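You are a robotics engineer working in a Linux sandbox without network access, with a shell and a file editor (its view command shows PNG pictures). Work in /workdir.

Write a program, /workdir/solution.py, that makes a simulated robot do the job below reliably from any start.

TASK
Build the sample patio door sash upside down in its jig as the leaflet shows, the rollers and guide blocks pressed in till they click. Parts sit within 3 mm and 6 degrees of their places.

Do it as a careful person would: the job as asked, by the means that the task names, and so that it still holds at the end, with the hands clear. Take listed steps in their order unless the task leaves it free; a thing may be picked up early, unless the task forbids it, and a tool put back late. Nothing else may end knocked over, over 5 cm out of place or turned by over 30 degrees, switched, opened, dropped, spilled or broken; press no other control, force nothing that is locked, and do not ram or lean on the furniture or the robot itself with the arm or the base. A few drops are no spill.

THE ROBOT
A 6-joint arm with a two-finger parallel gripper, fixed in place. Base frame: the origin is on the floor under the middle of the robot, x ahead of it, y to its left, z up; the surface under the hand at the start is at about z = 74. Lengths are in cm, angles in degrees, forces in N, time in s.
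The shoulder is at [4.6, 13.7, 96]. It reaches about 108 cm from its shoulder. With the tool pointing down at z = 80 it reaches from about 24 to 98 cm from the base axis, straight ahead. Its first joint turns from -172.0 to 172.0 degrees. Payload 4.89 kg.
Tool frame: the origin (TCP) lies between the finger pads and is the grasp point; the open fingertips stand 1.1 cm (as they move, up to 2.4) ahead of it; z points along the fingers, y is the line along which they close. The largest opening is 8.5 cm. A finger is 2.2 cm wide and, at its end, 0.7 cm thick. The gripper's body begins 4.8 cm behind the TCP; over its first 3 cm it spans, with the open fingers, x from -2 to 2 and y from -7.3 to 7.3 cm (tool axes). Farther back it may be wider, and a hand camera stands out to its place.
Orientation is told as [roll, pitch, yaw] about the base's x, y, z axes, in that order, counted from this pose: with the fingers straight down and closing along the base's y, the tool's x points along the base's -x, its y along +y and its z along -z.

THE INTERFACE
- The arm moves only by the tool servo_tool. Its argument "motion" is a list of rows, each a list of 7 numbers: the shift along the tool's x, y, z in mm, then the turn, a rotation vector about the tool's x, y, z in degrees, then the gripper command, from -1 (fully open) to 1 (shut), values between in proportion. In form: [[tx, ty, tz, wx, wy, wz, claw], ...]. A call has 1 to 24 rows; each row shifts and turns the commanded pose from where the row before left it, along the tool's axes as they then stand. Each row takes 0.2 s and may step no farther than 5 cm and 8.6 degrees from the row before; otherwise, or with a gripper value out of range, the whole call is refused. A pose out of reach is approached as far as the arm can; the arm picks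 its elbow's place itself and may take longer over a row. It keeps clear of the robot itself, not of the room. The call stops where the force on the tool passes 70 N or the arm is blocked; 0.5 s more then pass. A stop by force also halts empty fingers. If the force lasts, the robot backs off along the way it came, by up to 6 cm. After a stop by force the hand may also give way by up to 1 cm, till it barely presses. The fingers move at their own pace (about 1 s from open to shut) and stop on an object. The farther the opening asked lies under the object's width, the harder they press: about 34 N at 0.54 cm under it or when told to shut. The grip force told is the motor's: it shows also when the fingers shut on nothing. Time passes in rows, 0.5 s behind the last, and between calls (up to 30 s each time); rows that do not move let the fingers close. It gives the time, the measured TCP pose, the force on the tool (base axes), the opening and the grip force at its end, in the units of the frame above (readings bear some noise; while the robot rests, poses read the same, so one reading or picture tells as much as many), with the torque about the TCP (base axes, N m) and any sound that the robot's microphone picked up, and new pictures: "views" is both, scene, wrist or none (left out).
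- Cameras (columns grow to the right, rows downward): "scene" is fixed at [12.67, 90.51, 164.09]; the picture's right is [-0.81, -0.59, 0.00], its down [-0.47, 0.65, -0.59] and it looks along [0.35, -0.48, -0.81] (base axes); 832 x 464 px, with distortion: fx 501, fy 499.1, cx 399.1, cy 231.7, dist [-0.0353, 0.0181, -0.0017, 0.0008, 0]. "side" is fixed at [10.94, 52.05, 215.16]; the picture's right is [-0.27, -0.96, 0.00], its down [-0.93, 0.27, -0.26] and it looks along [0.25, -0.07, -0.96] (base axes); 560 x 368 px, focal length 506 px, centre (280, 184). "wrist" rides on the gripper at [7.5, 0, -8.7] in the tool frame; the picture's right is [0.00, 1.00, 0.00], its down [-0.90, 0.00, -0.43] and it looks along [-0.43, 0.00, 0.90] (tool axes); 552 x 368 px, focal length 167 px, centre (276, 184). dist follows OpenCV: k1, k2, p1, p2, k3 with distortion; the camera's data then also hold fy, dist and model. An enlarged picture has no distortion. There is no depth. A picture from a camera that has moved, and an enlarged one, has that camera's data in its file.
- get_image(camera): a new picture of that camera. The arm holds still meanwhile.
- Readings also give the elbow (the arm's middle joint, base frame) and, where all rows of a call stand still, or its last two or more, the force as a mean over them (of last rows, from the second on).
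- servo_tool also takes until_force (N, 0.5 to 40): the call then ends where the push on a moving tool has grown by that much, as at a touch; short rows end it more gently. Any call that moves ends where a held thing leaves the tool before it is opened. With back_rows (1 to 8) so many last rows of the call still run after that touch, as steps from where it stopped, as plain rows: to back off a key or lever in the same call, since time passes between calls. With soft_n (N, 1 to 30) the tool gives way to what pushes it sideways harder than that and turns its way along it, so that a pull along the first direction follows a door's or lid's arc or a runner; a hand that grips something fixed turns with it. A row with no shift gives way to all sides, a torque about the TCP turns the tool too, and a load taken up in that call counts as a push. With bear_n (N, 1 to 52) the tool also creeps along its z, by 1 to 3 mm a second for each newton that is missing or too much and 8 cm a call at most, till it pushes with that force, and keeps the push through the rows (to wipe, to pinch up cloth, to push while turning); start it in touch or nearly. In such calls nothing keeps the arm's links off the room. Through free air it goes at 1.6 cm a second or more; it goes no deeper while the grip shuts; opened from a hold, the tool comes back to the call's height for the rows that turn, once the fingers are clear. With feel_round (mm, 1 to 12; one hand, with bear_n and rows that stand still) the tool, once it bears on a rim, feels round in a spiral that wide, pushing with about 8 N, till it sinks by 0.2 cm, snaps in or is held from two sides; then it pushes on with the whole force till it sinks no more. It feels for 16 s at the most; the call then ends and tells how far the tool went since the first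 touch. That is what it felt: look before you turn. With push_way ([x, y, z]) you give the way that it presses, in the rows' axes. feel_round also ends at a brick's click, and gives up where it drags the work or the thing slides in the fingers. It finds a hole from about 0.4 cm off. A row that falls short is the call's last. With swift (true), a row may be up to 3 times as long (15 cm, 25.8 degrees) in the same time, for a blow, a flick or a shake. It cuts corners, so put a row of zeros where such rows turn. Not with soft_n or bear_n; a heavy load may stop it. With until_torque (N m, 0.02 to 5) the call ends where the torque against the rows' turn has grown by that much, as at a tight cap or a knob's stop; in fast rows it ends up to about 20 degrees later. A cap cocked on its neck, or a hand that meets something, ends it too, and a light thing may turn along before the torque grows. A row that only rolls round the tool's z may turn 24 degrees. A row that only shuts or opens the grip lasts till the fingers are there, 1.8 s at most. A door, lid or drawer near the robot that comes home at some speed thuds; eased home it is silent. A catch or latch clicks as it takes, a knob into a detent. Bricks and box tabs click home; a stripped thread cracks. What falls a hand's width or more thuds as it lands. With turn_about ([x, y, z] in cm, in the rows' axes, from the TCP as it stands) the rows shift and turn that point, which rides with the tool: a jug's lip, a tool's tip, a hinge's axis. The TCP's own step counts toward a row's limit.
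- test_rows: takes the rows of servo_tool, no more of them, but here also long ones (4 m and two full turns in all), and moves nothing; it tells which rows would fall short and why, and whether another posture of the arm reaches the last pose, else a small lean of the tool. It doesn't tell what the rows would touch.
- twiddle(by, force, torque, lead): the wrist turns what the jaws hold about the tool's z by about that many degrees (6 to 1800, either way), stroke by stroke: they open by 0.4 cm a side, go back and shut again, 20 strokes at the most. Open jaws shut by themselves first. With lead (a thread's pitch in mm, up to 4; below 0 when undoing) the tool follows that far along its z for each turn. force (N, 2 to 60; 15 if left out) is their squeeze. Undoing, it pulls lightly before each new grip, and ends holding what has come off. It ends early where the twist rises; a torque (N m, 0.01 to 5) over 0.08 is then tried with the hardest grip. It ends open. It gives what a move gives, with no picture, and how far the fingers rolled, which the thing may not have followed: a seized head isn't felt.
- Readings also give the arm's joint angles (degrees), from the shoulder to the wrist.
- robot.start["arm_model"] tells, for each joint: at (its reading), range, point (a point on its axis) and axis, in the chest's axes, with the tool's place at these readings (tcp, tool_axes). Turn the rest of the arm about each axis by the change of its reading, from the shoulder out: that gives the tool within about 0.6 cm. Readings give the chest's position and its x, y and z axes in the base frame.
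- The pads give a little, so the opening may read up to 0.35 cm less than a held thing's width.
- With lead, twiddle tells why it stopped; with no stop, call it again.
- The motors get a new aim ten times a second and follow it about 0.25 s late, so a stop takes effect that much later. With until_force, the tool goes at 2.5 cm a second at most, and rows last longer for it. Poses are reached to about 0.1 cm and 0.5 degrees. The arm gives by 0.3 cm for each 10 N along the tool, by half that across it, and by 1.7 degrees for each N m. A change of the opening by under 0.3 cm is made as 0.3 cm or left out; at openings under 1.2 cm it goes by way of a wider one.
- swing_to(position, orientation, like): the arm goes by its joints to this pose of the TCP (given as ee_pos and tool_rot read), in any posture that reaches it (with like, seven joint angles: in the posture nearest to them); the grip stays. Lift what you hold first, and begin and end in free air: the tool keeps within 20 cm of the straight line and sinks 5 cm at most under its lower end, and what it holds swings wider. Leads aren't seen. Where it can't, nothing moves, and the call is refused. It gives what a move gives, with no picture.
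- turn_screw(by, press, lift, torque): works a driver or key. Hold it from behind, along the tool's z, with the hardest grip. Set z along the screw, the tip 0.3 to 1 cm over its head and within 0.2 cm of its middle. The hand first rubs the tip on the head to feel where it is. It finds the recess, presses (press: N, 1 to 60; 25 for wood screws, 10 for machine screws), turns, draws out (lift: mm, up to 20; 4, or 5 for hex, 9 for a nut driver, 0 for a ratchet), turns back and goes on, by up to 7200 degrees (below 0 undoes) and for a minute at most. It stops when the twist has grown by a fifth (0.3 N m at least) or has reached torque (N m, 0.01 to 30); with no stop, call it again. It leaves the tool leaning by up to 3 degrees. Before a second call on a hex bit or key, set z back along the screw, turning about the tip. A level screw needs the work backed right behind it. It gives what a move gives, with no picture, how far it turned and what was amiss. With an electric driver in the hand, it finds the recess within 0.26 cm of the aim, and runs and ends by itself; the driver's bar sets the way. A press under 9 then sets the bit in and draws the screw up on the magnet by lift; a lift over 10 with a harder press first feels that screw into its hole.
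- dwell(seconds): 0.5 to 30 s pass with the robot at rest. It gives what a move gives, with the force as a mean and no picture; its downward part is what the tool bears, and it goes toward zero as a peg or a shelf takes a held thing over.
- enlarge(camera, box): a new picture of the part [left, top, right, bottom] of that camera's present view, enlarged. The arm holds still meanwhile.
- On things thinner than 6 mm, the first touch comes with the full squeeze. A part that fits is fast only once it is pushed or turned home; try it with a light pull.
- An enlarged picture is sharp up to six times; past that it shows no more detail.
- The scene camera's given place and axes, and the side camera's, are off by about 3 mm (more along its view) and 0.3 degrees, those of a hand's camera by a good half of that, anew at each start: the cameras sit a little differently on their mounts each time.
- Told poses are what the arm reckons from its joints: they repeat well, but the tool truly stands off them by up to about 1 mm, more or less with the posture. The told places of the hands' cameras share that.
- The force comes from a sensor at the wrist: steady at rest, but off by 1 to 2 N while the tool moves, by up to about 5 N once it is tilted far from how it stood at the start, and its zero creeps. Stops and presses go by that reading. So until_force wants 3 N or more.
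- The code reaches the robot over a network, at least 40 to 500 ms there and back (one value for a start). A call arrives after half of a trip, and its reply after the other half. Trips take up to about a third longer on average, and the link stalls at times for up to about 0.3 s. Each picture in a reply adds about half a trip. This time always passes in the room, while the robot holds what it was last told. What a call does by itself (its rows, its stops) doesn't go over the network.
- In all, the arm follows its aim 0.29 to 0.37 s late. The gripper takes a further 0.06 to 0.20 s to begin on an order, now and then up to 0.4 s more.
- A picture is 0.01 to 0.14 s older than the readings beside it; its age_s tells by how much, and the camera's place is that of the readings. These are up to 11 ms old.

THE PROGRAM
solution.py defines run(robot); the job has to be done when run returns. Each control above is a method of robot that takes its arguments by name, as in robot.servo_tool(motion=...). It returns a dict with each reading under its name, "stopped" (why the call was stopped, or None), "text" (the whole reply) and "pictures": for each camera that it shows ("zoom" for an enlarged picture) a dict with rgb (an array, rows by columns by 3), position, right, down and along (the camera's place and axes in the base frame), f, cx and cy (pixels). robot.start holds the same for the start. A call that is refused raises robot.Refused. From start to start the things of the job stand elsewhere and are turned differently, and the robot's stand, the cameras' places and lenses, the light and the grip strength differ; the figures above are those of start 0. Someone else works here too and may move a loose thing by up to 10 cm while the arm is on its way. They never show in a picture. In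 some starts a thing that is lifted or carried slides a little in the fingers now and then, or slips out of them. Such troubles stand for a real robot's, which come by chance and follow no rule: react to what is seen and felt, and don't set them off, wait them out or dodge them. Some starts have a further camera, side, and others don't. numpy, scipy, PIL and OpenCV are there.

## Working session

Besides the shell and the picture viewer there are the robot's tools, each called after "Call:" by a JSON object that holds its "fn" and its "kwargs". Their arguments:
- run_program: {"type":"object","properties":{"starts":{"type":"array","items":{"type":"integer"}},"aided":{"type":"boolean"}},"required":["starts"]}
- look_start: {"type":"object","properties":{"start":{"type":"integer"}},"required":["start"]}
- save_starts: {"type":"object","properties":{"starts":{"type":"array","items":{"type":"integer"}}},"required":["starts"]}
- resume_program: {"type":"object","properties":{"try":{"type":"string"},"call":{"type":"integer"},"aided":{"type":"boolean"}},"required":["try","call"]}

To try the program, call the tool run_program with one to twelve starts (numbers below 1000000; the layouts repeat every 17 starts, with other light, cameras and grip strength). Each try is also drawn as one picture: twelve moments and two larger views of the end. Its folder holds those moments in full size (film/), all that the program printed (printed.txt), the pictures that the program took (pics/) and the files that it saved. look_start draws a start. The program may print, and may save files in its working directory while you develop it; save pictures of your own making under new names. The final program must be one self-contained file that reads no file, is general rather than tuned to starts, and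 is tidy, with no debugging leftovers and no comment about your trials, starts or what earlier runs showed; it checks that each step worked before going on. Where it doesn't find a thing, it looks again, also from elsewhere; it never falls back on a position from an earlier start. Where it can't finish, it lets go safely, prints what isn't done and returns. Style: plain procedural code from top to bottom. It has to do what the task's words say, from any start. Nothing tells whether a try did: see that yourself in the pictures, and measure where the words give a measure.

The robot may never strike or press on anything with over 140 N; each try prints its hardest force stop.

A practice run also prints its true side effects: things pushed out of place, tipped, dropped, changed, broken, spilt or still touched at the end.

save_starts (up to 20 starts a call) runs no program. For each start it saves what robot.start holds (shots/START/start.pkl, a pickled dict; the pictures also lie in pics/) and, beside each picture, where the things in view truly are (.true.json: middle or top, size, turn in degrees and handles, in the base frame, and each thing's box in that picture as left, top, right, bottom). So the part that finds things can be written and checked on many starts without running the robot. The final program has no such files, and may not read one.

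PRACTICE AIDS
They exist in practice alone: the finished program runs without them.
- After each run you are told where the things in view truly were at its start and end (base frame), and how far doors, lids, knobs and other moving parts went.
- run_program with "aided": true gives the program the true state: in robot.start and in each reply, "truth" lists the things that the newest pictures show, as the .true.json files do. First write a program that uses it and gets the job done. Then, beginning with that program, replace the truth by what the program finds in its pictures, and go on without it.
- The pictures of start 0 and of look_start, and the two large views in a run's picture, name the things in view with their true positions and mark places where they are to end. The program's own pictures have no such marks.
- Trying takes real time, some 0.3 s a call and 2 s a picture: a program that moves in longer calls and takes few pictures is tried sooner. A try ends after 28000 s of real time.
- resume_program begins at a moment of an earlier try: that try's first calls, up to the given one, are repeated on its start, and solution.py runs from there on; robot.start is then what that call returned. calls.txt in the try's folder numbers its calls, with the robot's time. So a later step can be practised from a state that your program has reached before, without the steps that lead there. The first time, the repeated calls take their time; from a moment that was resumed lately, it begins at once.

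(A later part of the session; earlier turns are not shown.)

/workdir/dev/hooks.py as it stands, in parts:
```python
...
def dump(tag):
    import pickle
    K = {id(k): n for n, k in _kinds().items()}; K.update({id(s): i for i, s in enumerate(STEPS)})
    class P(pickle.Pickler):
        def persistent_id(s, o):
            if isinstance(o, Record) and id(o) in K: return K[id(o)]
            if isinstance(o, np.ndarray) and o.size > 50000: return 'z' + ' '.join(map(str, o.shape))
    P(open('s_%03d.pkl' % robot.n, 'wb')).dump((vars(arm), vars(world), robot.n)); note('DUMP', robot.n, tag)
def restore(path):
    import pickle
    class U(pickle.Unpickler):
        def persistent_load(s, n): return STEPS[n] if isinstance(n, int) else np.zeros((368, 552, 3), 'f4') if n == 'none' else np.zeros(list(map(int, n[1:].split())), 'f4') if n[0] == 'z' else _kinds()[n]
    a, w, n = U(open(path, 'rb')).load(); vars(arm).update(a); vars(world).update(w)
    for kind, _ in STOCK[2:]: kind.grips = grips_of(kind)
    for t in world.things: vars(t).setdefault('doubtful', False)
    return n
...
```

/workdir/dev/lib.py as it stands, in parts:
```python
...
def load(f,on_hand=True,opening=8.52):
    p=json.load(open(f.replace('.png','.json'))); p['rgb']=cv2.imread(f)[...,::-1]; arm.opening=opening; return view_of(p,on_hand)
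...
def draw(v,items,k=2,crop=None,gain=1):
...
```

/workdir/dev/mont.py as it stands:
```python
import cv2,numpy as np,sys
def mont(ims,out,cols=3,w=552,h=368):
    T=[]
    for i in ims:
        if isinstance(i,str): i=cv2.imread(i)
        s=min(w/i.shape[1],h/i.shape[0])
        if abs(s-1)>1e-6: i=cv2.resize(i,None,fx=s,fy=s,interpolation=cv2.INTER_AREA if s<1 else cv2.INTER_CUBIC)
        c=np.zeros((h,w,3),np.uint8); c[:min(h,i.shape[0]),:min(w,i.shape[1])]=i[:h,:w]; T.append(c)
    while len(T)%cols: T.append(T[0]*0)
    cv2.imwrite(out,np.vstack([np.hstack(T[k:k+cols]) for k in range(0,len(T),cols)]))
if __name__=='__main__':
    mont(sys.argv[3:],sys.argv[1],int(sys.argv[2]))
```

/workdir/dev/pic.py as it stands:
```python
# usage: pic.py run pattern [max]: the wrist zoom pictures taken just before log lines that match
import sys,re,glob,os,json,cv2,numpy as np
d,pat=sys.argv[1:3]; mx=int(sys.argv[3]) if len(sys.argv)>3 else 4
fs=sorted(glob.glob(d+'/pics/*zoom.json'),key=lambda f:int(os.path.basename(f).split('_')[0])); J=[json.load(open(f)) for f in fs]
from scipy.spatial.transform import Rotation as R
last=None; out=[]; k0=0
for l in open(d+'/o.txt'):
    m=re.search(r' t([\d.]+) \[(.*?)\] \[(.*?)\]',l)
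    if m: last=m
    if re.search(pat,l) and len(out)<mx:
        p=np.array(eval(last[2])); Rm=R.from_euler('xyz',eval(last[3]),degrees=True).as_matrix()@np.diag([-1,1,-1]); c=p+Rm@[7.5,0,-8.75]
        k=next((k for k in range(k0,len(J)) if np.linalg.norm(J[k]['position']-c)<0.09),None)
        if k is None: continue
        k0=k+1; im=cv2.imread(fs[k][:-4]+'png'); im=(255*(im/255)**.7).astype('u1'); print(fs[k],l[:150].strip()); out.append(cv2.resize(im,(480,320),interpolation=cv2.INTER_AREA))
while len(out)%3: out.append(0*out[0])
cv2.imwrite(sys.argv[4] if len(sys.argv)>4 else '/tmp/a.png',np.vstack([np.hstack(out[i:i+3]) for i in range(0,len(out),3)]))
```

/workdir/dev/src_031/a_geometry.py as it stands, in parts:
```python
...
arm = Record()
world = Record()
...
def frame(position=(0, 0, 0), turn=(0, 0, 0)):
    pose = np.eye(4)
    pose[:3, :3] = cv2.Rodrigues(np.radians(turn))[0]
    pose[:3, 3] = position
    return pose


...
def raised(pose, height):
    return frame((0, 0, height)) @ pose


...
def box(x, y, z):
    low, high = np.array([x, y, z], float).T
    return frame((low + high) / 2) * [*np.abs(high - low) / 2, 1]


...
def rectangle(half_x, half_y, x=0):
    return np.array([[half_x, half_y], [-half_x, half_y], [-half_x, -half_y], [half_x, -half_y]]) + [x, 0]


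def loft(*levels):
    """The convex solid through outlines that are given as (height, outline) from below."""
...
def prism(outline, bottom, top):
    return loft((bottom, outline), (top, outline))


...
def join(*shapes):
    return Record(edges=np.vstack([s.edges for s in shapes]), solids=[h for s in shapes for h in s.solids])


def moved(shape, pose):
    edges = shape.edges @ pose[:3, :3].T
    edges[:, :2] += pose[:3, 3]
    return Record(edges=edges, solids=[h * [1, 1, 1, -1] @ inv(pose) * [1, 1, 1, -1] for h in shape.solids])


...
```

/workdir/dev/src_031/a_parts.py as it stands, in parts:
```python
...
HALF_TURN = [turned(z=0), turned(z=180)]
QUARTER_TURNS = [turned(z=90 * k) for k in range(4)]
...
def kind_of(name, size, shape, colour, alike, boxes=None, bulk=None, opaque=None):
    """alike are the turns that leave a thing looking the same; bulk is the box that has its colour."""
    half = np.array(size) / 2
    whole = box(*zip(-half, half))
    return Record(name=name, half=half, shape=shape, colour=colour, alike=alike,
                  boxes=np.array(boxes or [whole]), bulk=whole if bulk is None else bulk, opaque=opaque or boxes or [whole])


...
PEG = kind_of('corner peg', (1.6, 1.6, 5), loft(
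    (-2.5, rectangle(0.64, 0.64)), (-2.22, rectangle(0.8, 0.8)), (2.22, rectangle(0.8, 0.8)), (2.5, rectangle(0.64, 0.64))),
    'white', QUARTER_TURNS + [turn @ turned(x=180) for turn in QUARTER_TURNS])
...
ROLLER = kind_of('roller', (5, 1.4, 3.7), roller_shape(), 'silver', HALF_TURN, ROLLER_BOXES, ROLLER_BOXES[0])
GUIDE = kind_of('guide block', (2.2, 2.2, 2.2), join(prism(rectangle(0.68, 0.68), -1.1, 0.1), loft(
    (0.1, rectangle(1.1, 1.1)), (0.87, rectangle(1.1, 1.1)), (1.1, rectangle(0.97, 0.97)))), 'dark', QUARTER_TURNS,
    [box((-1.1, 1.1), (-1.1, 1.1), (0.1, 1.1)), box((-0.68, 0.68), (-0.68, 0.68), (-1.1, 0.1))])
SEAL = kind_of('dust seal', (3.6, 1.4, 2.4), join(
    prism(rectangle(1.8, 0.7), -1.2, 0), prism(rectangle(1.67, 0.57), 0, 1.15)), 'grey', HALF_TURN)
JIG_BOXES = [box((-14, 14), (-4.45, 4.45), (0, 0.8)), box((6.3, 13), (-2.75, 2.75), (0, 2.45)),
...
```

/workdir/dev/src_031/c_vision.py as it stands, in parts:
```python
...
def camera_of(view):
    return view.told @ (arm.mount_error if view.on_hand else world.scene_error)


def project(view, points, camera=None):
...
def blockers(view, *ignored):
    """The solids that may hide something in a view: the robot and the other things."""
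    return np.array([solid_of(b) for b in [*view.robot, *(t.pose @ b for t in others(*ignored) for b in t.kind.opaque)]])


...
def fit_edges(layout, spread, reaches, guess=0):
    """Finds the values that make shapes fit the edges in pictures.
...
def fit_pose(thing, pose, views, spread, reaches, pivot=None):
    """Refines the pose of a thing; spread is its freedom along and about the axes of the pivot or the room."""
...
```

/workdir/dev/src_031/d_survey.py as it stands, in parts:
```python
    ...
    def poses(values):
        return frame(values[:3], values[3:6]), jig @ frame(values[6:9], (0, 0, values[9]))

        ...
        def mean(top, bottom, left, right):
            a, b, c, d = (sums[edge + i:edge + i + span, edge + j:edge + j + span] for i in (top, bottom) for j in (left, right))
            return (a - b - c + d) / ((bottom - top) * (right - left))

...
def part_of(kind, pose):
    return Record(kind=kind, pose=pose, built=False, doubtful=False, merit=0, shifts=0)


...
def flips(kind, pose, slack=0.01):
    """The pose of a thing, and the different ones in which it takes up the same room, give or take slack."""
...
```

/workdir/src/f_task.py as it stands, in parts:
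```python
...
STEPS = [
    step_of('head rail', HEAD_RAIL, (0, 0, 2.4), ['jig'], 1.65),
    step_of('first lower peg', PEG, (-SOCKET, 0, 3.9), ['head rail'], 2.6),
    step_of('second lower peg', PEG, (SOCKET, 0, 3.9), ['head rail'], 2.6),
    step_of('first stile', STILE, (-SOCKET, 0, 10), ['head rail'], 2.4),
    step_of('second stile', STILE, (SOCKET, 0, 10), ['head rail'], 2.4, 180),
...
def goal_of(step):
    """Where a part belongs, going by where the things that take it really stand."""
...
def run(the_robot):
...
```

View /tmp/a.png

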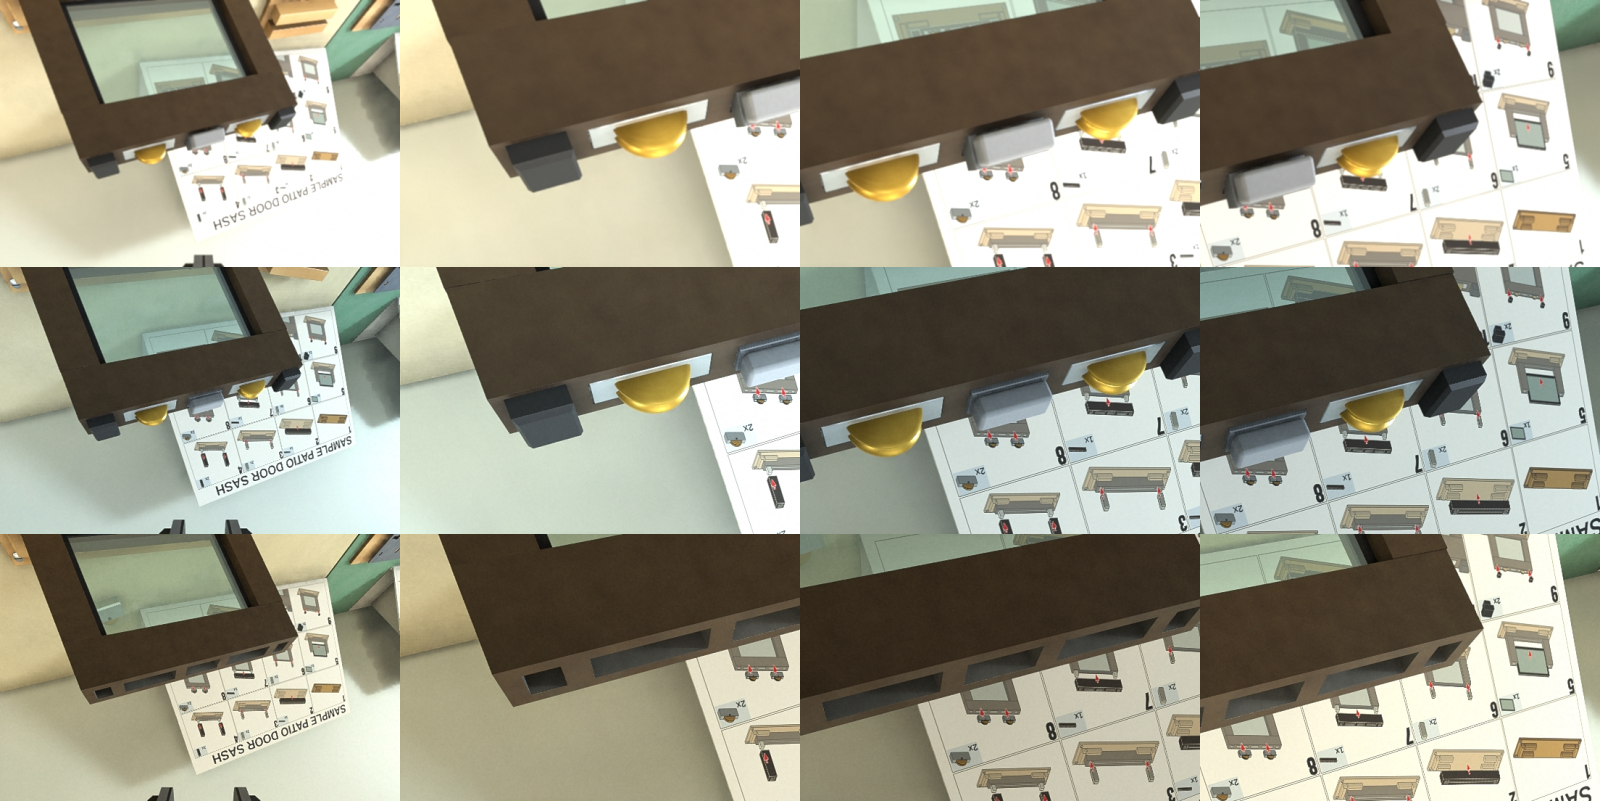

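```bash
cd /workdir && cat > dev/t10.py <<'E'
exec(open('/workdir/dev/lib.py').read())
ims=[]
for d in ('032_start41','033_start42','034_start45'):
    restore(sorted(glob.glob(f'/workdir/runs/{d}/s_*.pkl'))[-1]); V=pickle.load(open(f'/workdir/runs/{d}/side.pkl','rb'))
    rail=world.built['roller rail']
    for step in STEPS[9:]:
        goal=goal_of(step); thing=world.built.get(step.name) or part_of(step.kind,goal)
        k=int(np.clip(round(step.place[0,3]/7.5),-1,1))+2
        out=[]
        for views in ([V[0][k],V[1][k]],[V[0][0],V[1][0]]):
          for mask in (0,0.2):
            p0=rail.pose; rail.pose=raised(p0,mask)
            f=fit_pose(thing,goal,views,(0.05,0.05,0.1,0.5,0.5,0.5),(0.2,0.12,0.08))
            rail.pose=p0
            out.append('%.2f %3d dz%.2f'%(f.quality,f.count,(f.pose-goal)[2,3]))
        print(d,step.name.ljust(19),' | '.join(out))
        if step.kind is SEAL and d!='034_start45':
            ims+=[cv2.resize(draw(V[j][2],[(SEAL.shape,goal)],4,12,1.3),(500,330)) for j in range(3)]
cv2.imwrite('/tmp/a.png',np.vstack([np.hstack(ims[:3]),np.hstack(ims[3:])]))
E
python3 dev/t10.py
```

```text
032_start41 first roller        0.58  95 dz-0.05 | 0.59  66 dz-0.07 | 0.73  36 dz-0.06 | 0.73  36 dz-0.06
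032_start41 second roller       0.61 109 dz-0.02 | 0.58  66 dz-0.04 | 0.69  36 dz-0.07 | 0.70  36 dz-0.08
032_start41 first guide block   0.54 147 dz-0.00 | 0.55 142 dz0.01 | 0.62  65 dz-0.02 | 0.61  63 dz-0.02
032_start41 second guide block  0.65 169 dz0.01 | 0.66 142 dz0.01 | 0.70  65 dz-0.00 | 0.69  63 dz0.00
032_start41 dust seal           0.31 160 dz0.10 | 0.29 110 dz0.15 | 0.47  66 dz0.09 | 0.36  44 dz0.09
033_start42 first roller        0.76 158 dz0.03 | 0.67  72 dz0.01 | 0.89  74 dz0.02 | 0.84  36 dz-0.01
033_start42 second roller       0.79 158 dz0.02 | 0.64  66 dz-0.02 | 0.86  74 dz0.01 | 0.78  36 dz-0.01
033_start42 first guide block   0.80 180 dz0.07 | 0.80 148 dz0.07 | 0.73  78 dz0.06 | 0.74  65 dz0.06
033_start42 second guide block  0.80 180 dz0.05 | 0.80 146 dz0.05 | 0.75  78 dz0.04 | 0.76  65 dz0.04
033_start42 dust seal           0.53 160 dz0.03 | 0.49 104 dz-0.03 | 0.61  70 dz-0.01 | 0.76  48 dz-0.00
034_start45 first roller        0.49 158 dz0.05 | 0.15  72 dz0.02 | 0.54  73 dz0.05 | 0.25  36 dz-0.05
034_start45 second roller       0.51 158 dz0.06 | 0.20  66 dz0.00 | 0.56  73 dz0.08 | 0.34  36 dz-0.05
034_start45 first guide block   0.16 147 dz-0.03 | 0.15 142 dz-0.03 | 0.23  65 dz-0.03 | 0.23  63 dz-0.03
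034_start45 second guide block  0.20 147 dz-0.01 | 0.20 142 dz-0.00 | 0.27  65 dz0.02 | 0.27  65 dz0.02
034_start45 dust seal           0.32 115 dz-0.06 | 0.36 104 dz-0.10 | 0.45  66 dz0.04 | 0.40  44 dz-0.08
```

View /tmp/a.png

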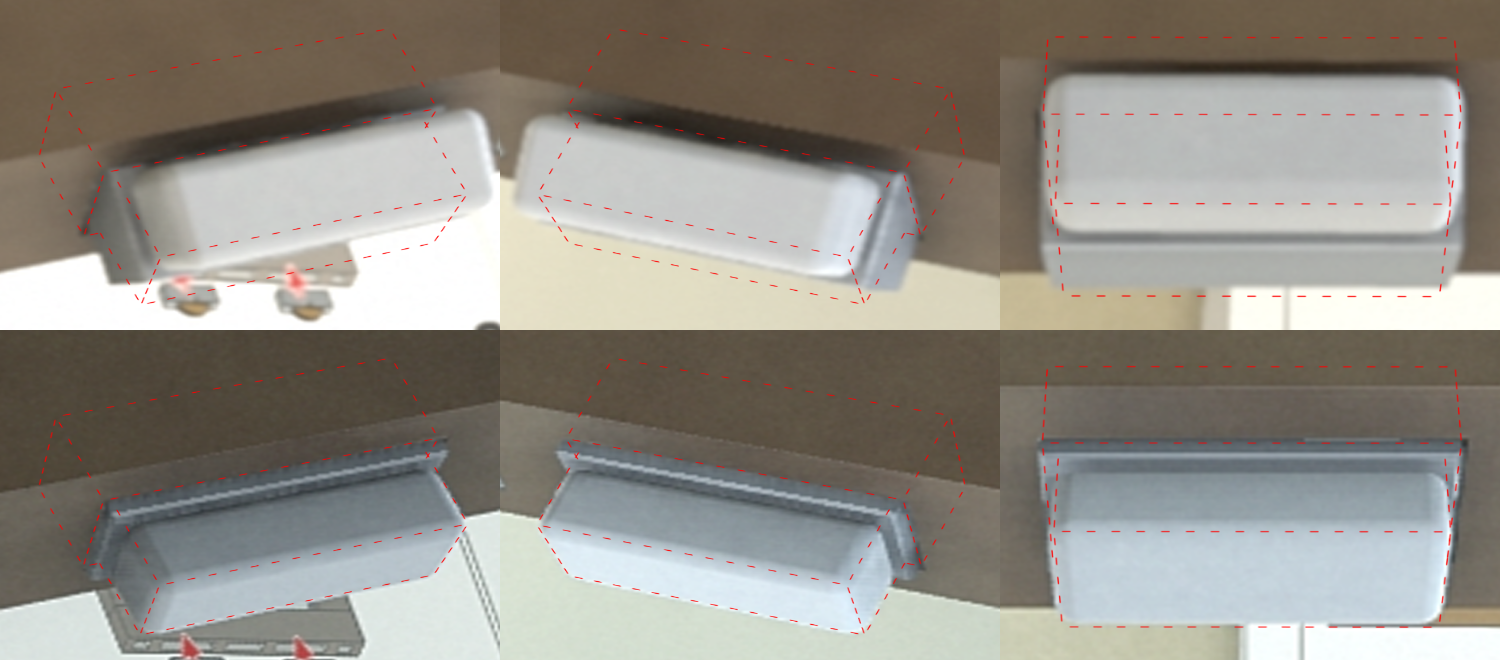

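```bash
cd /workdir && python3 - <<'E'
import subprocess,cv2,numpy as np,re
ims=[]
for r in ('028_start42','028_start45','028_start47','031_start41','031_start44','031_start36'):
    o=subprocess.run(['python3','dev/pic.py','runs/'+r,'look dust','3','/tmp/b.png'],capture_output=True,text=True).stdout
    for l in o.splitlines()[:3]:
        f=l.split()[0][:-4]+'png'; im=cv2.imread(f); h,w=im.shape[:2]; print(l[:190])
        c=im[h//2-100:h//2+80,w//2-110:w//2+110]; ims.append(cv2.resize((255*(c/255)**.8).astype('u1'),(396,324),interpolation=cv2.INTER_CUBIC))
while len(ims)%4: ims.append(0*ims[0])
cv2.imwrite('/tmp/a.png',np.vstack([np.hstack(ims[i:i+4]) for i in range(0,len(ims),4)]))
E
```

```text
runs/028_start47/pics/482_zoom.json [55] look dust seal [61.17 24.41 75.16] [ 0.   0.  82.4] [31. 10. -7.  2. 16.  1.] 0.61 100 shift [0.13 0.37] ERR [ 0.07  0.21 -0.04] yaw 82.4/-98.0 t
runs/031_start41/pics/807_zoom.json [166] look dust seal [67.01 -4.8  75.15] [  0.    0.  164.3] [22. 19.  3. -1.  3. -4.] 0.56 84 shift [0.1  1.27] ERR [-0.09 -0.   -0.05] yaw 164.3/165
runs/031_start36/pics/902_zoom.json [124] look dust seal [58.91 -5.6  75.18] [180.   0.  -7.] [14. 23.  4.  4.  3.  3.] 0.63 72 shift [  0.13 180.  ] ERR [-0.19 -0.1  -0.02] yaw -7.0/-7.
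runs/031_start36/pics/1008_zoom.json [142] look dust seal [50.13 59.92 74.68] [90.  0. -0.] [ 14.  13.   4. -18. -24.  27.] 0.59 92 shift [ 0.52 90.  ] ERR [-0.07  0.02 -0.52] yaw -0.0/0.
runs/031_start36/pics/1015_zoom.json [146] look dust seal [50.07 59.97 75.18] [180.    0.   -0.2] [ -1.  22.  31. -19. -17.  16.] 0.64 93 shift [ 0.51 90.  ] ERR [-0.13  0.07 -0.02] yaw -
```

View /tmp/a.png

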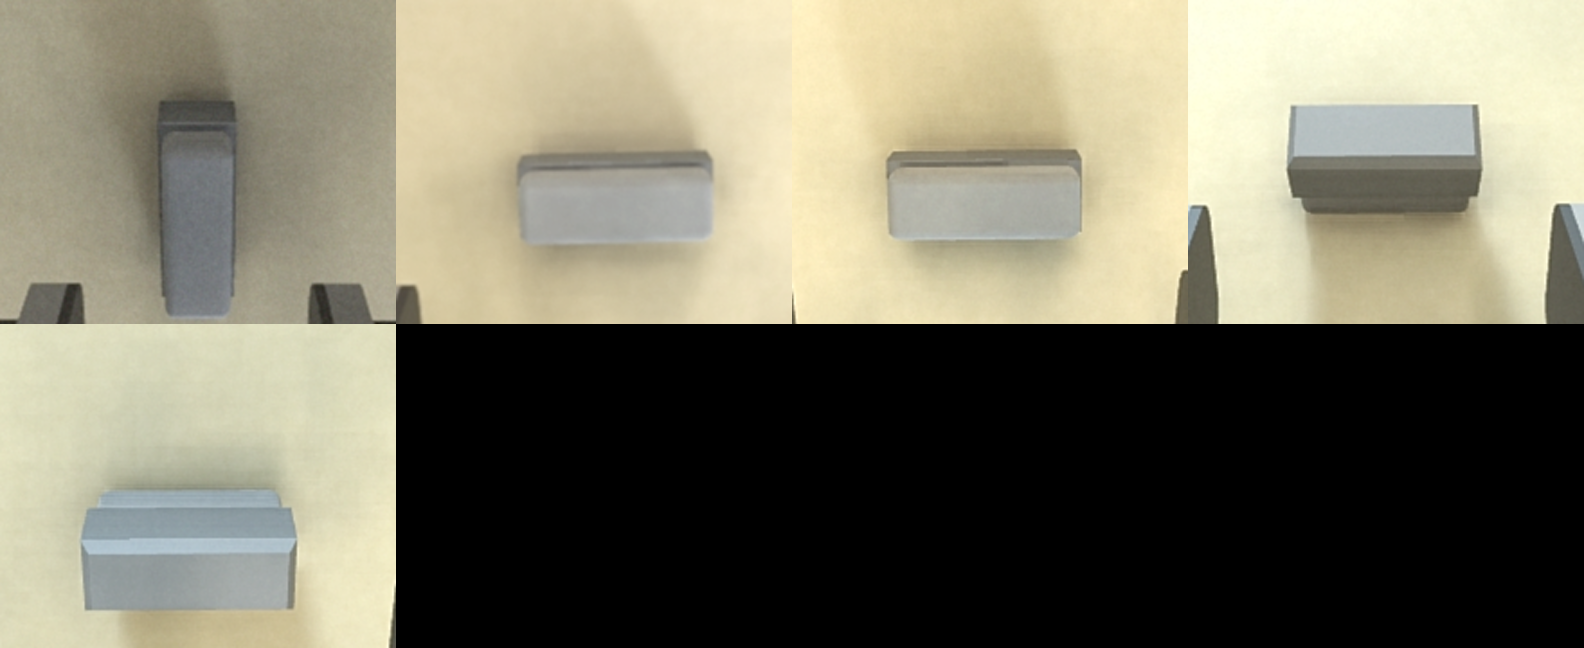

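```bash
cd /workdir && cat > dev/t11.py <<'E'
exec(open('/workdir/dev/lib.py').read())
import re,subprocess
data=[]
restore(sorted(glob.glob('/workdir/runs/033_start42/s_*.pkl'))[-1]); V=pickle.load(open('/workdir/runs/033_start42/side.pkl','rb'))
def fix(v): v.told=camera_of(v); return v
vs=[fix(V[j][2]) for j in range(3)]; data.append((vs,goal_of(STEPS[-1]),[blockers(v,world.built['dust seal']) for v in vs],None))
for r in ('028_start42','028_start45','028_start47','031_start41','031_start44','031_start36','027_start20','027_start21','026_start22','026_start23'):
    restore(sorted(glob.glob(f'/workdir/runs/{r}/s_*.pkl'))[-1]); world.things=[]
    o=subprocess.run(['python3','dev/pic.py','runs/'+r,'look dust','6','/tmp/b.png'],capture_output=True,text=True).stdout
    for l in o.splitlines():
        m=re.findall(r'\[(.*?)\]',l); P=frame(list(map(float,m[1].split()))); P[:3,:3]=Rotation.from_euler('xyz',list(map(float,m[2].split())),degrees=True).as_matrix()
        v=fix(load(l.split()[0][:-4]+'png',opening=5)); data.append(([v],P,[[]],r))
arm.mount_error=np.eye(4); print(len(data))
def shape(h,a,b,top,c=0,fa=0.14,fh=0.25):
    base=loft((-1.2,rectangle(1.8-fa,0.7-fa)),(-1.2+fh,rectangle(1.8,0.7)),(h,rectangle(1.8,0.7)))
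    pile=prism(rectangle(a,b),h,top) if not c else loft((h,rectangle(a,b)),(top-c,rectangle(a,b)),(top,rectangle(a-c,b-c)))
    return join(base,pile)
def score(sh,pr=False):
    SEAL.shape=sh; q=[]
    for vs,P,S,r in data:
        fits=[]
        for pose in (flips(SEAL,P,0.7) if pr and r else [P]):
            val,f=fit_edges(lambda x:[(v,v.told,sh,frame((x[0],x[1],0))@frame(pose[:3,3],(0,0,x[2]))@frame(-pose[:3,3])@pose,s) for v,s in zip(vs,S)],[1,1,8],(0.5,0.3,0.15) if pr else (0.25,0.15,0.1))
            fits.append((f.mean(),(f-.3).sum()))
        q.append(fits[0][0])
        if pr: print(r,'%.2f'%fits[0][0],np.array(fits)[:,1].round())
    return np.mean(q)
old=SEAL.shape; print('old',score(old,True))
p=dict(h=0.2,a=1.65,b=0.57,top=1.15,fa=0.14,fh=0.25)
for _ in range(2):
  for k in p:
    c=[p[k]+d for d in (-.08,-.04,0,.04,.08)]; s=[score(shape(**{**p,k:v})) for v in c]; p[k]=c[int(np.argmax(s))]; print(k,np.round(c,2),np.round(s,3))
print(p); print('new',score(shape(**p),True))
E
python3 dev/t11.py
```

```text
7
None 0.43 [32.]
028_start47 0.61 [ 31.  10. -11.   4.  15. -10.]
031_start41 0.56 [22. 18.  0. -3.  3. -0.]
031_start36 0.63 [23. 15.  3.  4.  3.  5.]
031_start36 0.59 [ 27.   4.  21. -13. -16.  13.]
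031_start36 0.64 [ 32.  16.  22. -16. -13.   1.]
026_start23 0.62 [ 32.   5.  -9.  11.   3. -12.]
old 0.5830598652091894
h [0.12 0.16 0.2  0.24 0.28] [0.62 0.63 0.64 0.65 0.64]
a [1.57 1.61 1.65 1.69 1.73] [0.62 0.64 0.65 0.65 0.61]
b [0.49 0.53 0.57 0.61 0.65] [0.55 0.55 0.65 0.64 0.61]
top [1.07 1.11 1.15 1.19 1.23] [0.62 0.64 0.65 0.64 0.64]
fa [0.06 0.1  0.14 0.18 0.22] [0.63 0.63 0.65 0.63 0.6 ]
fh [0.17 0.21 0.25 0.29 0.33] [0.65 0.64 0.65 0.64 0.62]
h [0.16 0.2  0.24 0.28 0.32] [0.65 0.65 0.65 0.63 0.64]
a [1.61 1.65 1.69 1.73 1.77] [0.63 0.64 0.65 0.62 0.6 ]
b [0.49 0.53 0.57 0.61 0.65] [0.57 0.59 0.65 0.62 0.61]
top [1.07 1.11 1.15 1.19 1.23] [0.66 0.66 0.65 0.65 0.63]
fa [0.06 0.1  0.14 0.18 0.22] [0.63 0.64 0.66 0.65 0.64]
fh [0.09 0.13 0.17 0.21 0.25] [0.63 0.65 0.66 0.66 0.65]
{'h': 0.2, 'a': 1.69, 'b': 0.57, 'top': 1.1099999999999999, 'fa': 0.14, 'fh': 0.16999999999999998}
None 0.61 [74.]
028_start47 0.65 [34. 20.  2.  2. 18. -8.]
031_start41 0.64 [29. 13.  6. -7.  2. -3.]
031_start36 0.45 [18. 31. 10.  1. -1. 15.]
031_start36 0.48 [ 19.  -0.  65. -19. -14.  28.]
031_start36 0.81 [ 69.  -0.  -8. -21. -20.  -1.]
026_start23 0.68 [37. 18.  7.  8.  6. -5.]
new 0.6172234862689787
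```

```bash
cd /workdir && sed -n 1,3p runs/028_start47/calls.txt | cut -c1-200; grep -n enlarge runs/028_start47/calls.txt | tail -3 | cut -c1-200; ls runs/028_start47/pics | sort -n | tail -12; grep -c enlarge runs/028_start47/calls.txt; ls runs/028_start47/pics/*zoom.png | wc -l; cat runs/028_start47/pics/482_zoom.json | head -c 600; ls runs/028_start47/pics | grep true | head -3
```

```text
1 3.7 s servo_tool
2 3.8 s enlarge
3 6.3 s servo_tool
433:433 808.9 s enlarge
441:441 822.6 s enlarge
449:449 833.3 s enlarge
453_zoom.json
453_zoom.png
462_zoom.json
462_zoom.png
470_zoom.json
470_zoom.png
482_zoom.json
482_zoom.png
490_zoom.json
490_zoom.png
498_zoom.json
498_zoom.png
83
83
{"position": [60.22, 16.88, 90.36], "right": [-0.9909, 0.1349, 0.0054], "down": [0.124, 0.8939, 0.4309], "along": [0.0533, 0.4276, -0.9024], "f": 502.0, "cx": 279.0, "cy": 193.0, "age_s": 0.017}
```

```bash
cd /workdir && sed -i 's/<0.09),None)/<0.2),None)/' dev/pic.py && cat > dev/t11.py <<'E'
exec(open('/workdir/dev/lib.py').read())
import re,subprocess,os
def gather(name):
    fn='/tmp/look_%s.pkl'%name.split()[0]
    if os.path.exists(fn): return pickle.load(open(fn,'rb'))
    data=[]
    for r in sorted(glob.glob('/workdir/runs/02[5-9]_*')+glob.glob('/workdir/runs/03[01]_*')):
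        ds=sorted(glob.glob(r+'/s_*.pkl'))
        if not ds or 'look '+name not in open(r+'/o.txt').read(): continue
        try: restore(ds[-1])
        except Exception as e: continue
        o=subprocess.run(['python3','dev/pic.py',r,'look '+name,'8','/tmp/b.png'],capture_output=True,text=True).stdout
        for l in o.splitlines():
            m=re.findall(r'\[(.*?)\]',l); P=frame(list(map(float,m[1].split()))); P[:3,:3]=Rotation.from_euler('xyz',list(map(float,m[2].split())),degrees=True).as_matrix()
            v=load(l.split()[0][:-4]+'png',opening=5); v.told=camera_of(v); data.append([v,P,l.split()[0][14:],world.top])
    pickle.dump(data,open(fn,'wb')); return data
def fit1(sh,v,pose,reaches):
    return fit_edges(lambda x:[(v,v.told,sh,frame((x[0],x[1],0))@frame(pose[:3,3],(0,0,x[2]))@frame(-pose[:3,3])@pose,[])],[1,1,8],reaches)
def judge(kind,sh,data,update=False,pr=True):
    kind.shape=sh; Q=[]; M=[]
    for d in data:
        v,P,n,world.top=d; poses=flips(kind,P,0.7); fits=[fit1(sh,v,p,(0.5,0.3,0.15)) for p in poses]; ev=np.array([(f-.3).sum() for _,f in fits]); k=ev.argmax()
        if pr: print(n,'%.2f'%fits[k][1].mean(),ev.round(),np.round(poses[k][2,2]))
        Q.append(fits[k][1].mean()); M.append(np.diff(np.sort(ev))[-1] if len(ev)>1 else 0)
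        if update: x=fits[k][0]; pose=poses[k]; d[1]=frame((x[0],x[1],0))@frame(pose[:3,3],(0,0,x[2]))@frame(-pose[:3,3])@pose
    print('quality',np.percentile(Q,[0,10,50]).round(2),'margin',np.percentile(M,[0,10,50]).round())
def tune(shape,p,data,steps=(-.06,-.03,0,.03,.06)):
    for _ in range(2):
      for k in p:
        c=[p[k]+d for d in steps]; s=[np.mean([fit1(shape(**{**p,k:x}),v,P,(0.2,0.12))[1].mean() for v,P,_,_ in data]) for x in c]; p[k]=round(c[int(np.argmax(s))],2); print(k,np.round(c,2),np.round(s*np.array(100)))
    print(p); return shape(**p)
if __name__=='__main__':
    data=gather('dust seal'); print(len(data))
    def shape(h,a,b,top,fa,fh): return join(loft((-1.2,rectangle(1.8-fa,0.7-fa)),(-1.2+fh,rectangle(1.8,0.7)),(h,rectangle(1.8,0.7))),prism(rectangle(a,b),h,top))
    judge(SEAL,SEAL.shape,data,pr=False); p=dict(h=0.2,a=1.68,b=0.58,top=1.13,fa=0.14,fh=0.22); judge(SEAL,shape(**p),data,True,False)
    judge(SEAL,tune(shape,p,data),data)
E
python3 dev/t11.py
```

```text
25
quality [0.34 0.39 0.58] margin [ 0.  2. 12.]
quality [0.29 0.44 0.64] margin [ 0.  7. 21.]
h [0.14 0.17 0.2  0.23 0.26] [66. 66. 67. 67. 67.]
a [1.62 1.65 1.68 1.71 1.74] [67. 67. 67. 66. 63.]
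b [0.52 0.55 0.58 0.61 0.64] [58. 62. 67. 66. 63.]
top [1.07 1.1  1.13 1.16 1.19] [66. 67. 67. 67. 66.]
fa [0.08 0.11 0.14 0.17 0.2 ] [64. 66. 67. 66. 65.]
fh [0.16 0.19 0.22 0.25 0.28] [66. 67. 67. 67. 66.]
h [0.2  0.23 0.26 0.29 0.32] [67. 67. 67. 68. 67.]
a [1.62 1.65 1.68 1.71 1.74] [67. 68. 68. 67. 64.]
b [0.52 0.55 0.58 0.61 0.64] [58. 62. 68. 67. 63.]
top [1.07 1.1  1.13 1.16 1.19] [66. 67. 68. 67. 66.]
fa [0.08 0.11 0.14 0.17 0.2 ] [64. 66. 68. 67. 65.]
fh [0.16 0.19 0.22 0.25 0.28] [66. 67. 68. 67. 66.]
{'h': 0.29, 'a': 1.65, 'b': 0.58, 'top': 1.13, 'fa': 0.14, 'fh': 0.22}
026_start23/pics/382_zoom.json 0.75 [44. 16.  6.  9.  5.  6.] 1.0
027_start20/pics/436_zoom.json 0.66 [37. 10.  5. -7.  9.  8.] 1.0
027_start20/pics/450_zoom.json 0.76 [46. 17.  3.  2. 12.  3.] 1.0
027_start20/pics/455_zoom.json 0.76 [45. 21.  5.  8. 19.  8.] 1.0
027_start20/pics/470_zoom.json 0.68 [37. 17.  2.  2. 17.  7.] 1.0
027_start21/pics/395_zoom.json 0.57 [26.  6.  6. -4.  8.  6.] 1.0
028_start42/pics/413_zoom.json 0.63 [33. 11.  7. 17.  5.  4.] 1.0
028_start45/pics/505_zoom.json 0.73 [42. 16. -1.  4. 19.  4.] 1.0
028_start47/pics/482_zoom.json 0.74 [43. 20.  6.  1. 18.  6.] 1.0
030_start39/pics/394_zoom.json 0.43 [11.  2.  5. -6. -5.  1.] 1.0
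030_start39/pics/399_zoom.json 0.41 [ 2. -4. 10. -4. -9. -6.] -0.0
030_start39/pics/403_zoom.json 0.59 [ 28.  -1.  -6. -32. -29.  -2.] 1.0
030_start39/pics/419_zoom.json 0.56 [ 14.  -2.  12. -17. -18.  20.] 1.0
030_start39/pics/442_zoom.json 0.69 [39. 13. -1. 11.  7.  2.] 1.0
031_start36/pics/902_zoom.json 0.65 [28. 16.  6.  4.  4.  3.] 1.0
031_start36/pics/907_zoom.json 0.62 [27. 14. 11. -4.  2.  7.] 1.0
031_start36/pics/939_zoom.json 0.69 [38. 13.  4. -1. 17.  4.] 1.0
031_start36/pics/971_zoom.json 0.70 [ 46.  12.  -5. -18. -20.  -1.] 0.0
031_start36/pics/985_zoom.json 0.66 [ 41.  17.   0. -16. -18.   9.] 0.0
031_start36/pics/991_zoom.json 0.81 [ 58.  21.  -4. -14. -16.  16.] 0.0
031_start36/pics/1008_zoom.json 0.83 [ 57.  24.   1. -23. -28.   3.] -1.0
031_start36/pics/1015_zoom.json 0.77 [ 57.  16.  -3. -16. -27.  -1.] -1.0
031_start41/pics/807_zoom.json 0.62 [27. 11.  8. -1. -1.  7.] 1.0
031_start44/pics/709_zoom.json 0.64 [33. 13. -0. -2.  9. -2.] 1.0
031_start44/pics/742_zoom.json 0.66 [34. 13.  1.  0. 15.  2.] 1.0
quality [0.41 0.56 0.66] margin [ 5. 10. 22.]
```

```bash
cd /workdir && python3 - <<'E'
p='src/a_parts.py'; s=open(p).read()
s=s.replace("""SEAL = kind_of('dust seal', (3.6, 1.4, 2.4), join(
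    prism(rectangle(1.8, 0.7), -1.2, 0), prism(rectangle(1.67, 0.57), 0, 1.15)), 'grey', HALF_TURN)""","""SEAL = kind_of('dust seal', (3.6, 1.4, 2.4), join(prism(rectangle(1.67, 0.58), 0.22, 1.13), loft(
    (-1.2, rectangle(1.66, 0.56)), (-0.98, rectangle(1.8, 0.7)), (0.22, rectangle(1.8, 0.7)))), 'grey', HALF_TURN)""")
open(p,'w').write(s)
E
cat > /tmp/t.py <<'E'
exec(open('/workdir/dev/t11.py').read().split("if __name__")[0])
data=gather('guide block'); print(len(data))
ims=[]
for v,P,n,_ in data[::max(1,len(data)//24)][:24]:
    u=project(v,P[:3,3],v.told); M=np.array([[.5,0,u[0]-50],[0,.5,u[1]-50]]); ims.append(cv2.warpAffine(bgr(255*(v.image/255)**.55),M,(200,200),flags=cv2.INTER_CUBIC|cv2.WARP_INVERSE_MAP))
while len(ims)%8: ims.append(0*ims[0])
cv2.imwrite('/tmp/a.png',np.vstack([np.hstack(ims[i:i+8]) for i in range(0,len(ims),8)]))
def shape(s,h,a,ch,ca,fa,fh): return join(loft((-1.1,rectangle(s-fa,s-fa)),(-1.1+fh,rectangle(s,s)),(h,rectangle(s,s))),loft((h,rectangle(a,a)),(1.1-ch,rectangle(a,a)),(1.1,rectangle(a-ca,a-ca))))
judge(GUIDE,GUIDE.shape,data,pr=False); p=dict(s=.7,h=.1,a=1.1,ch=.23,ca=.13,fa=.14,fh=.22); judge(GUIDE,shape(**p),data,True,False)
judge(GUIDE,tune(shape,p,data),data,pr=False)
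E
python3 /tmp/t.py
```

```text
34
quality [0.05 0.49 0.61] margin [ 1. 14. 20.]
quality [0.04 0.53 0.66] margin [ 3. 15. 28.]
s [0.64 0.67 0.7  0.73 0.76] [66. 69. 71. 69. 64.]
h [0.04 0.07 0.1  0.13 0.16] [70. 71. 71. 69. 67.]
a [1.04 1.07 1.1  1.13 1.16] [38. 56. 71. 50. 37.]
ch [0.17 0.2  0.23 0.26 0.29] [70. 71. 71. 70. 69.]
ca [0.07 0.1  0.13 0.16 0.19] [57. 59. 71. 71. 61.]
fa [0.08 0.11 0.14 0.17 0.2 ] [71. 71. 71. 71. 71.]
fh [0.16 0.19 0.22 0.25 0.28] [70. 71. 71. 71. 70.]
s [0.64 0.67 0.7  0.73 0.76] [67. 69. 71. 68. 63.]
h [0.04 0.07 0.1  0.13 0.16] [71. 72. 71. 70. 67.]
a [1.04 1.07 1.1  1.13 1.16] [36. 49. 72. 62. 38.]
ch [0.17 0.2  0.23 0.26 0.29] [69. 71. 72. 70. 69.]
ca [0.1  0.13 0.16 0.19 0.22] [59. 71. 72. 63. 57.]
fa [0.02 0.05 0.08 0.11 0.14] [68. 70. 72. 71. 71.]
fh [0.16 0.19 0.22 0.25 0.28] [71. 71. 72. 71. 70.]
{'s': 0.7, 'h': 0.07, 'a': 1.1, 'ch': 0.23, 'ca': 0.16, 'fa': 0.08, 'fh': 0.22}
quality [0.04 0.57 0.75] margin [ 0. 19. 43.]
```

View /tmp/a.png

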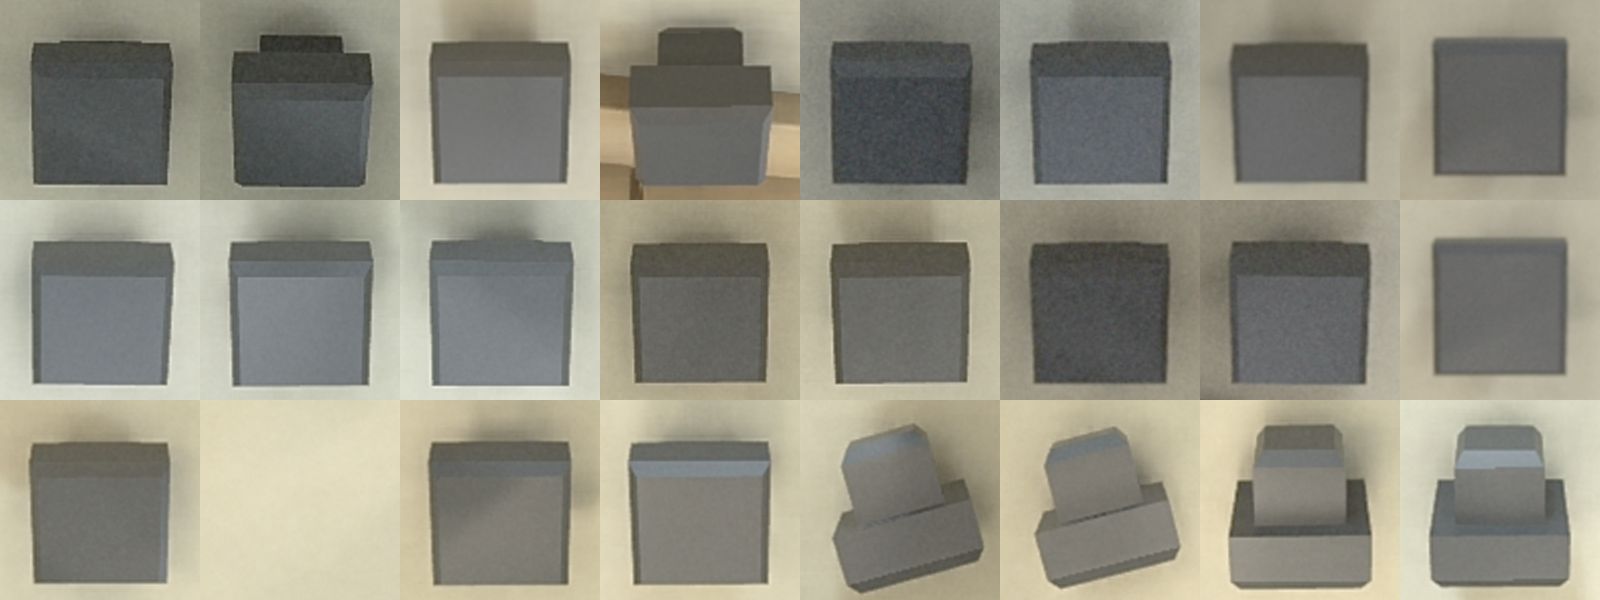

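```bash
cd /workdir && python3 - <<'E'
p='src/a_parts.py'; s=open(p).read()
a=s.index("GUIDE = kind_of("); b=s.index("    [box((-1.1, 1.1), (-1.1, 1.1), (0.1, 1.1))")
s=s[:a]+"""GUIDE = kind_of('guide block', (2.2, 2.2, 2.2), join(
    loft((-1.1, rectangle(0.57, 0.57)), (-0.87, rectangle(0.7, 0.7)), (0.08, rectangle(0.7, 0.7))),
    loft((0.08, rectangle(1.1, 1.1)), (0.87, rectangle(1.1, 1.1)), (1.1, rectangle(0.95, 0.95)))), 'dark', QUARTER_TURNS,
"""+s[b:]
open(p,'w').write(s)
E
cat > /tmp/t.py <<'E'
exec(open('/workdir/dev/t11.py').read().split("if __name__")[0])
ims=[]
def crops(data,n,k):
  for v,P,_,_ in data[::max(1,len(data)//n)][:n]:
    u=project(v,P[:3,3],v.told); M=np.array([[k,0,u[0]-100*k],[0,k,u[1]-100*k]]); ims.append(cv2.warpAffine(bgr(v.image),M,(200,200),flags=cv2.INTER_CUBIC|cv2.WARP_INVERSE_MAP))
data=gather('corner peg')[::2]; print(len(data)); crops(data,8,.7)
def shape(a,e,h): return loft((-2.5, rectangle(e,e)), (-2.5+h, rectangle(a,a)), (2.5-h, rectangle(a,a)), (2.5, rectangle(e,e)))
judge(PEG,PEG.shape,data,True,pr=False); judge(PEG,tune(shape,dict(a=.8,e=.64,h=.28),data,(-.03,-.015,0,.015,.03)),data,pr=False)
data=[d for d in gather('roller [') ] if 0 else None
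E
python3 /tmp/t.py 2>&1 | tail -12
cat > /tmp/t2.py <<'E'
exec(open('/workdir/dev/t11.py').read().split("if __name__")[0].replace("'look '+name not in","'look roller [' not in").replace("'look '+name,","r'look roller \[',"))
ims=[]
def crops(data,n,k):
  for v,P,_,_ in data[::max(1,len(data)//n)][:n]:
    u=project(v,P[:3,3],v.told); M=np.array([[k,0,u[0]-100*k],[0,k,u[1]-100*k]]); ims.append(cv2.warpAffine(bgr(v.image),M,(200,200),flags=cv2.INTER_CUBIC|cv2.WARP_INVERSE_MAP))
data=gather('roller')[::2]; print(len(data)); crops(data,24,1)
while len(ims)%8: ims.append(0*ims[0])
cv2.imwrite('/tmp/a.png',np.vstack([np.hstack(ims[i:i+8]) for i in range(0,len(ims),8)]))
def shape(r,w,zc,a,b,f,fh,top):
    angles = np.radians(np.arange(0, 360, 15))
    wheel = prism(r * np.c_[np.cos(angles), np.sin(angles)], -w, w); wheel.edges = wheel.edges[:2 * len(angles)]
    body = loft((-1.85, rectangle(a-f, b-f)), (-1.85+fh, rectangle(a, b)), (top, rectangle(a, b)))
    return join(body, moved(wheel, frame((0, 0, zc), (90, 0, 0))))
judge(ROLLER,ROLLER.shape,data,True,pr=False); judge(ROLLER,tune(shape,dict(r=1.7,w=.36,zc=.15,a=2.51,b=.71,f=.15,fh=.22,top=.5),data,(-.04,-.02,0,.02,.04)),data,pr=False)
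E
python3 /tmp/t2.py 2>&1 | tail -12
```

```text
36
quality [0.49 0.66 0.79] margin [0. 0. 0.]
a [0.77 0.78 0.8  0.82 0.83] [56. 67. 78. 81. 74.]
e [0.61 0.62 0.64 0.66 0.67] [78. 81. 79. 75. 70.]
h [0.25 0.26 0.28 0.3  0.31] [79. 80. 80. 80. 79.]
a [0.79 0.8  0.82 0.84 0.85] [72. 81. 80. 71. 59.]
e [0.59 0.6  0.62 0.64 0.65] [69. 75. 79. 79. 75.]
h [0.25 0.26 0.28 0.3  0.31] [79. 78. 78. 77. 76.]
{'a': 0.8, 'e': 0.64, 'h': 0.25}
quality [0.49 0.67 0.8 ] margin [0. 0. 0.]
fh [0.18 0.2  0.22 0.24 0.26] [69. 71. 71. 70. 67.]
top [0.46 0.48 0.5  0.52 0.54] [66. 68. 71. 74. 74.]
r [1.66 1.68 1.7  1.72 1.74] [72. 74. 74. 74. 72.]
w [0.32 0.34 0.36 0.38 0.4 ] [73. 74. 74. 74. 74.]
zc [0.11 0.13 0.15 0.17 0.19] [73. 74. 74. 74. 72.]
a [2.47 2.49 2.51 2.53 2.55] [66. 71. 74. 74. 69.]
b [0.67 0.69 0.71 0.73 0.75] [70. 73. 74. 72. 69.]
f [0.11 0.13 0.15 0.17 0.19] [72. 73. 74. 74. 72.]
fh [0.18 0.2  0.22 0.24 0.26] [70. 73. 74. 74. 72.]
top [0.5  0.52 0.54 0.56 0.58] [71. 73. 74. 74. 71.]
{'r': 1.7, 'w': 0.38, 'zc': 0.15, 'a': 2.51, 'b': 0.71, 'f': 0.15, 'fh': 0.22, 'top': 0.54}
quality [0.53 0.67 0.75] margin [ 3. 18. 52.]
```

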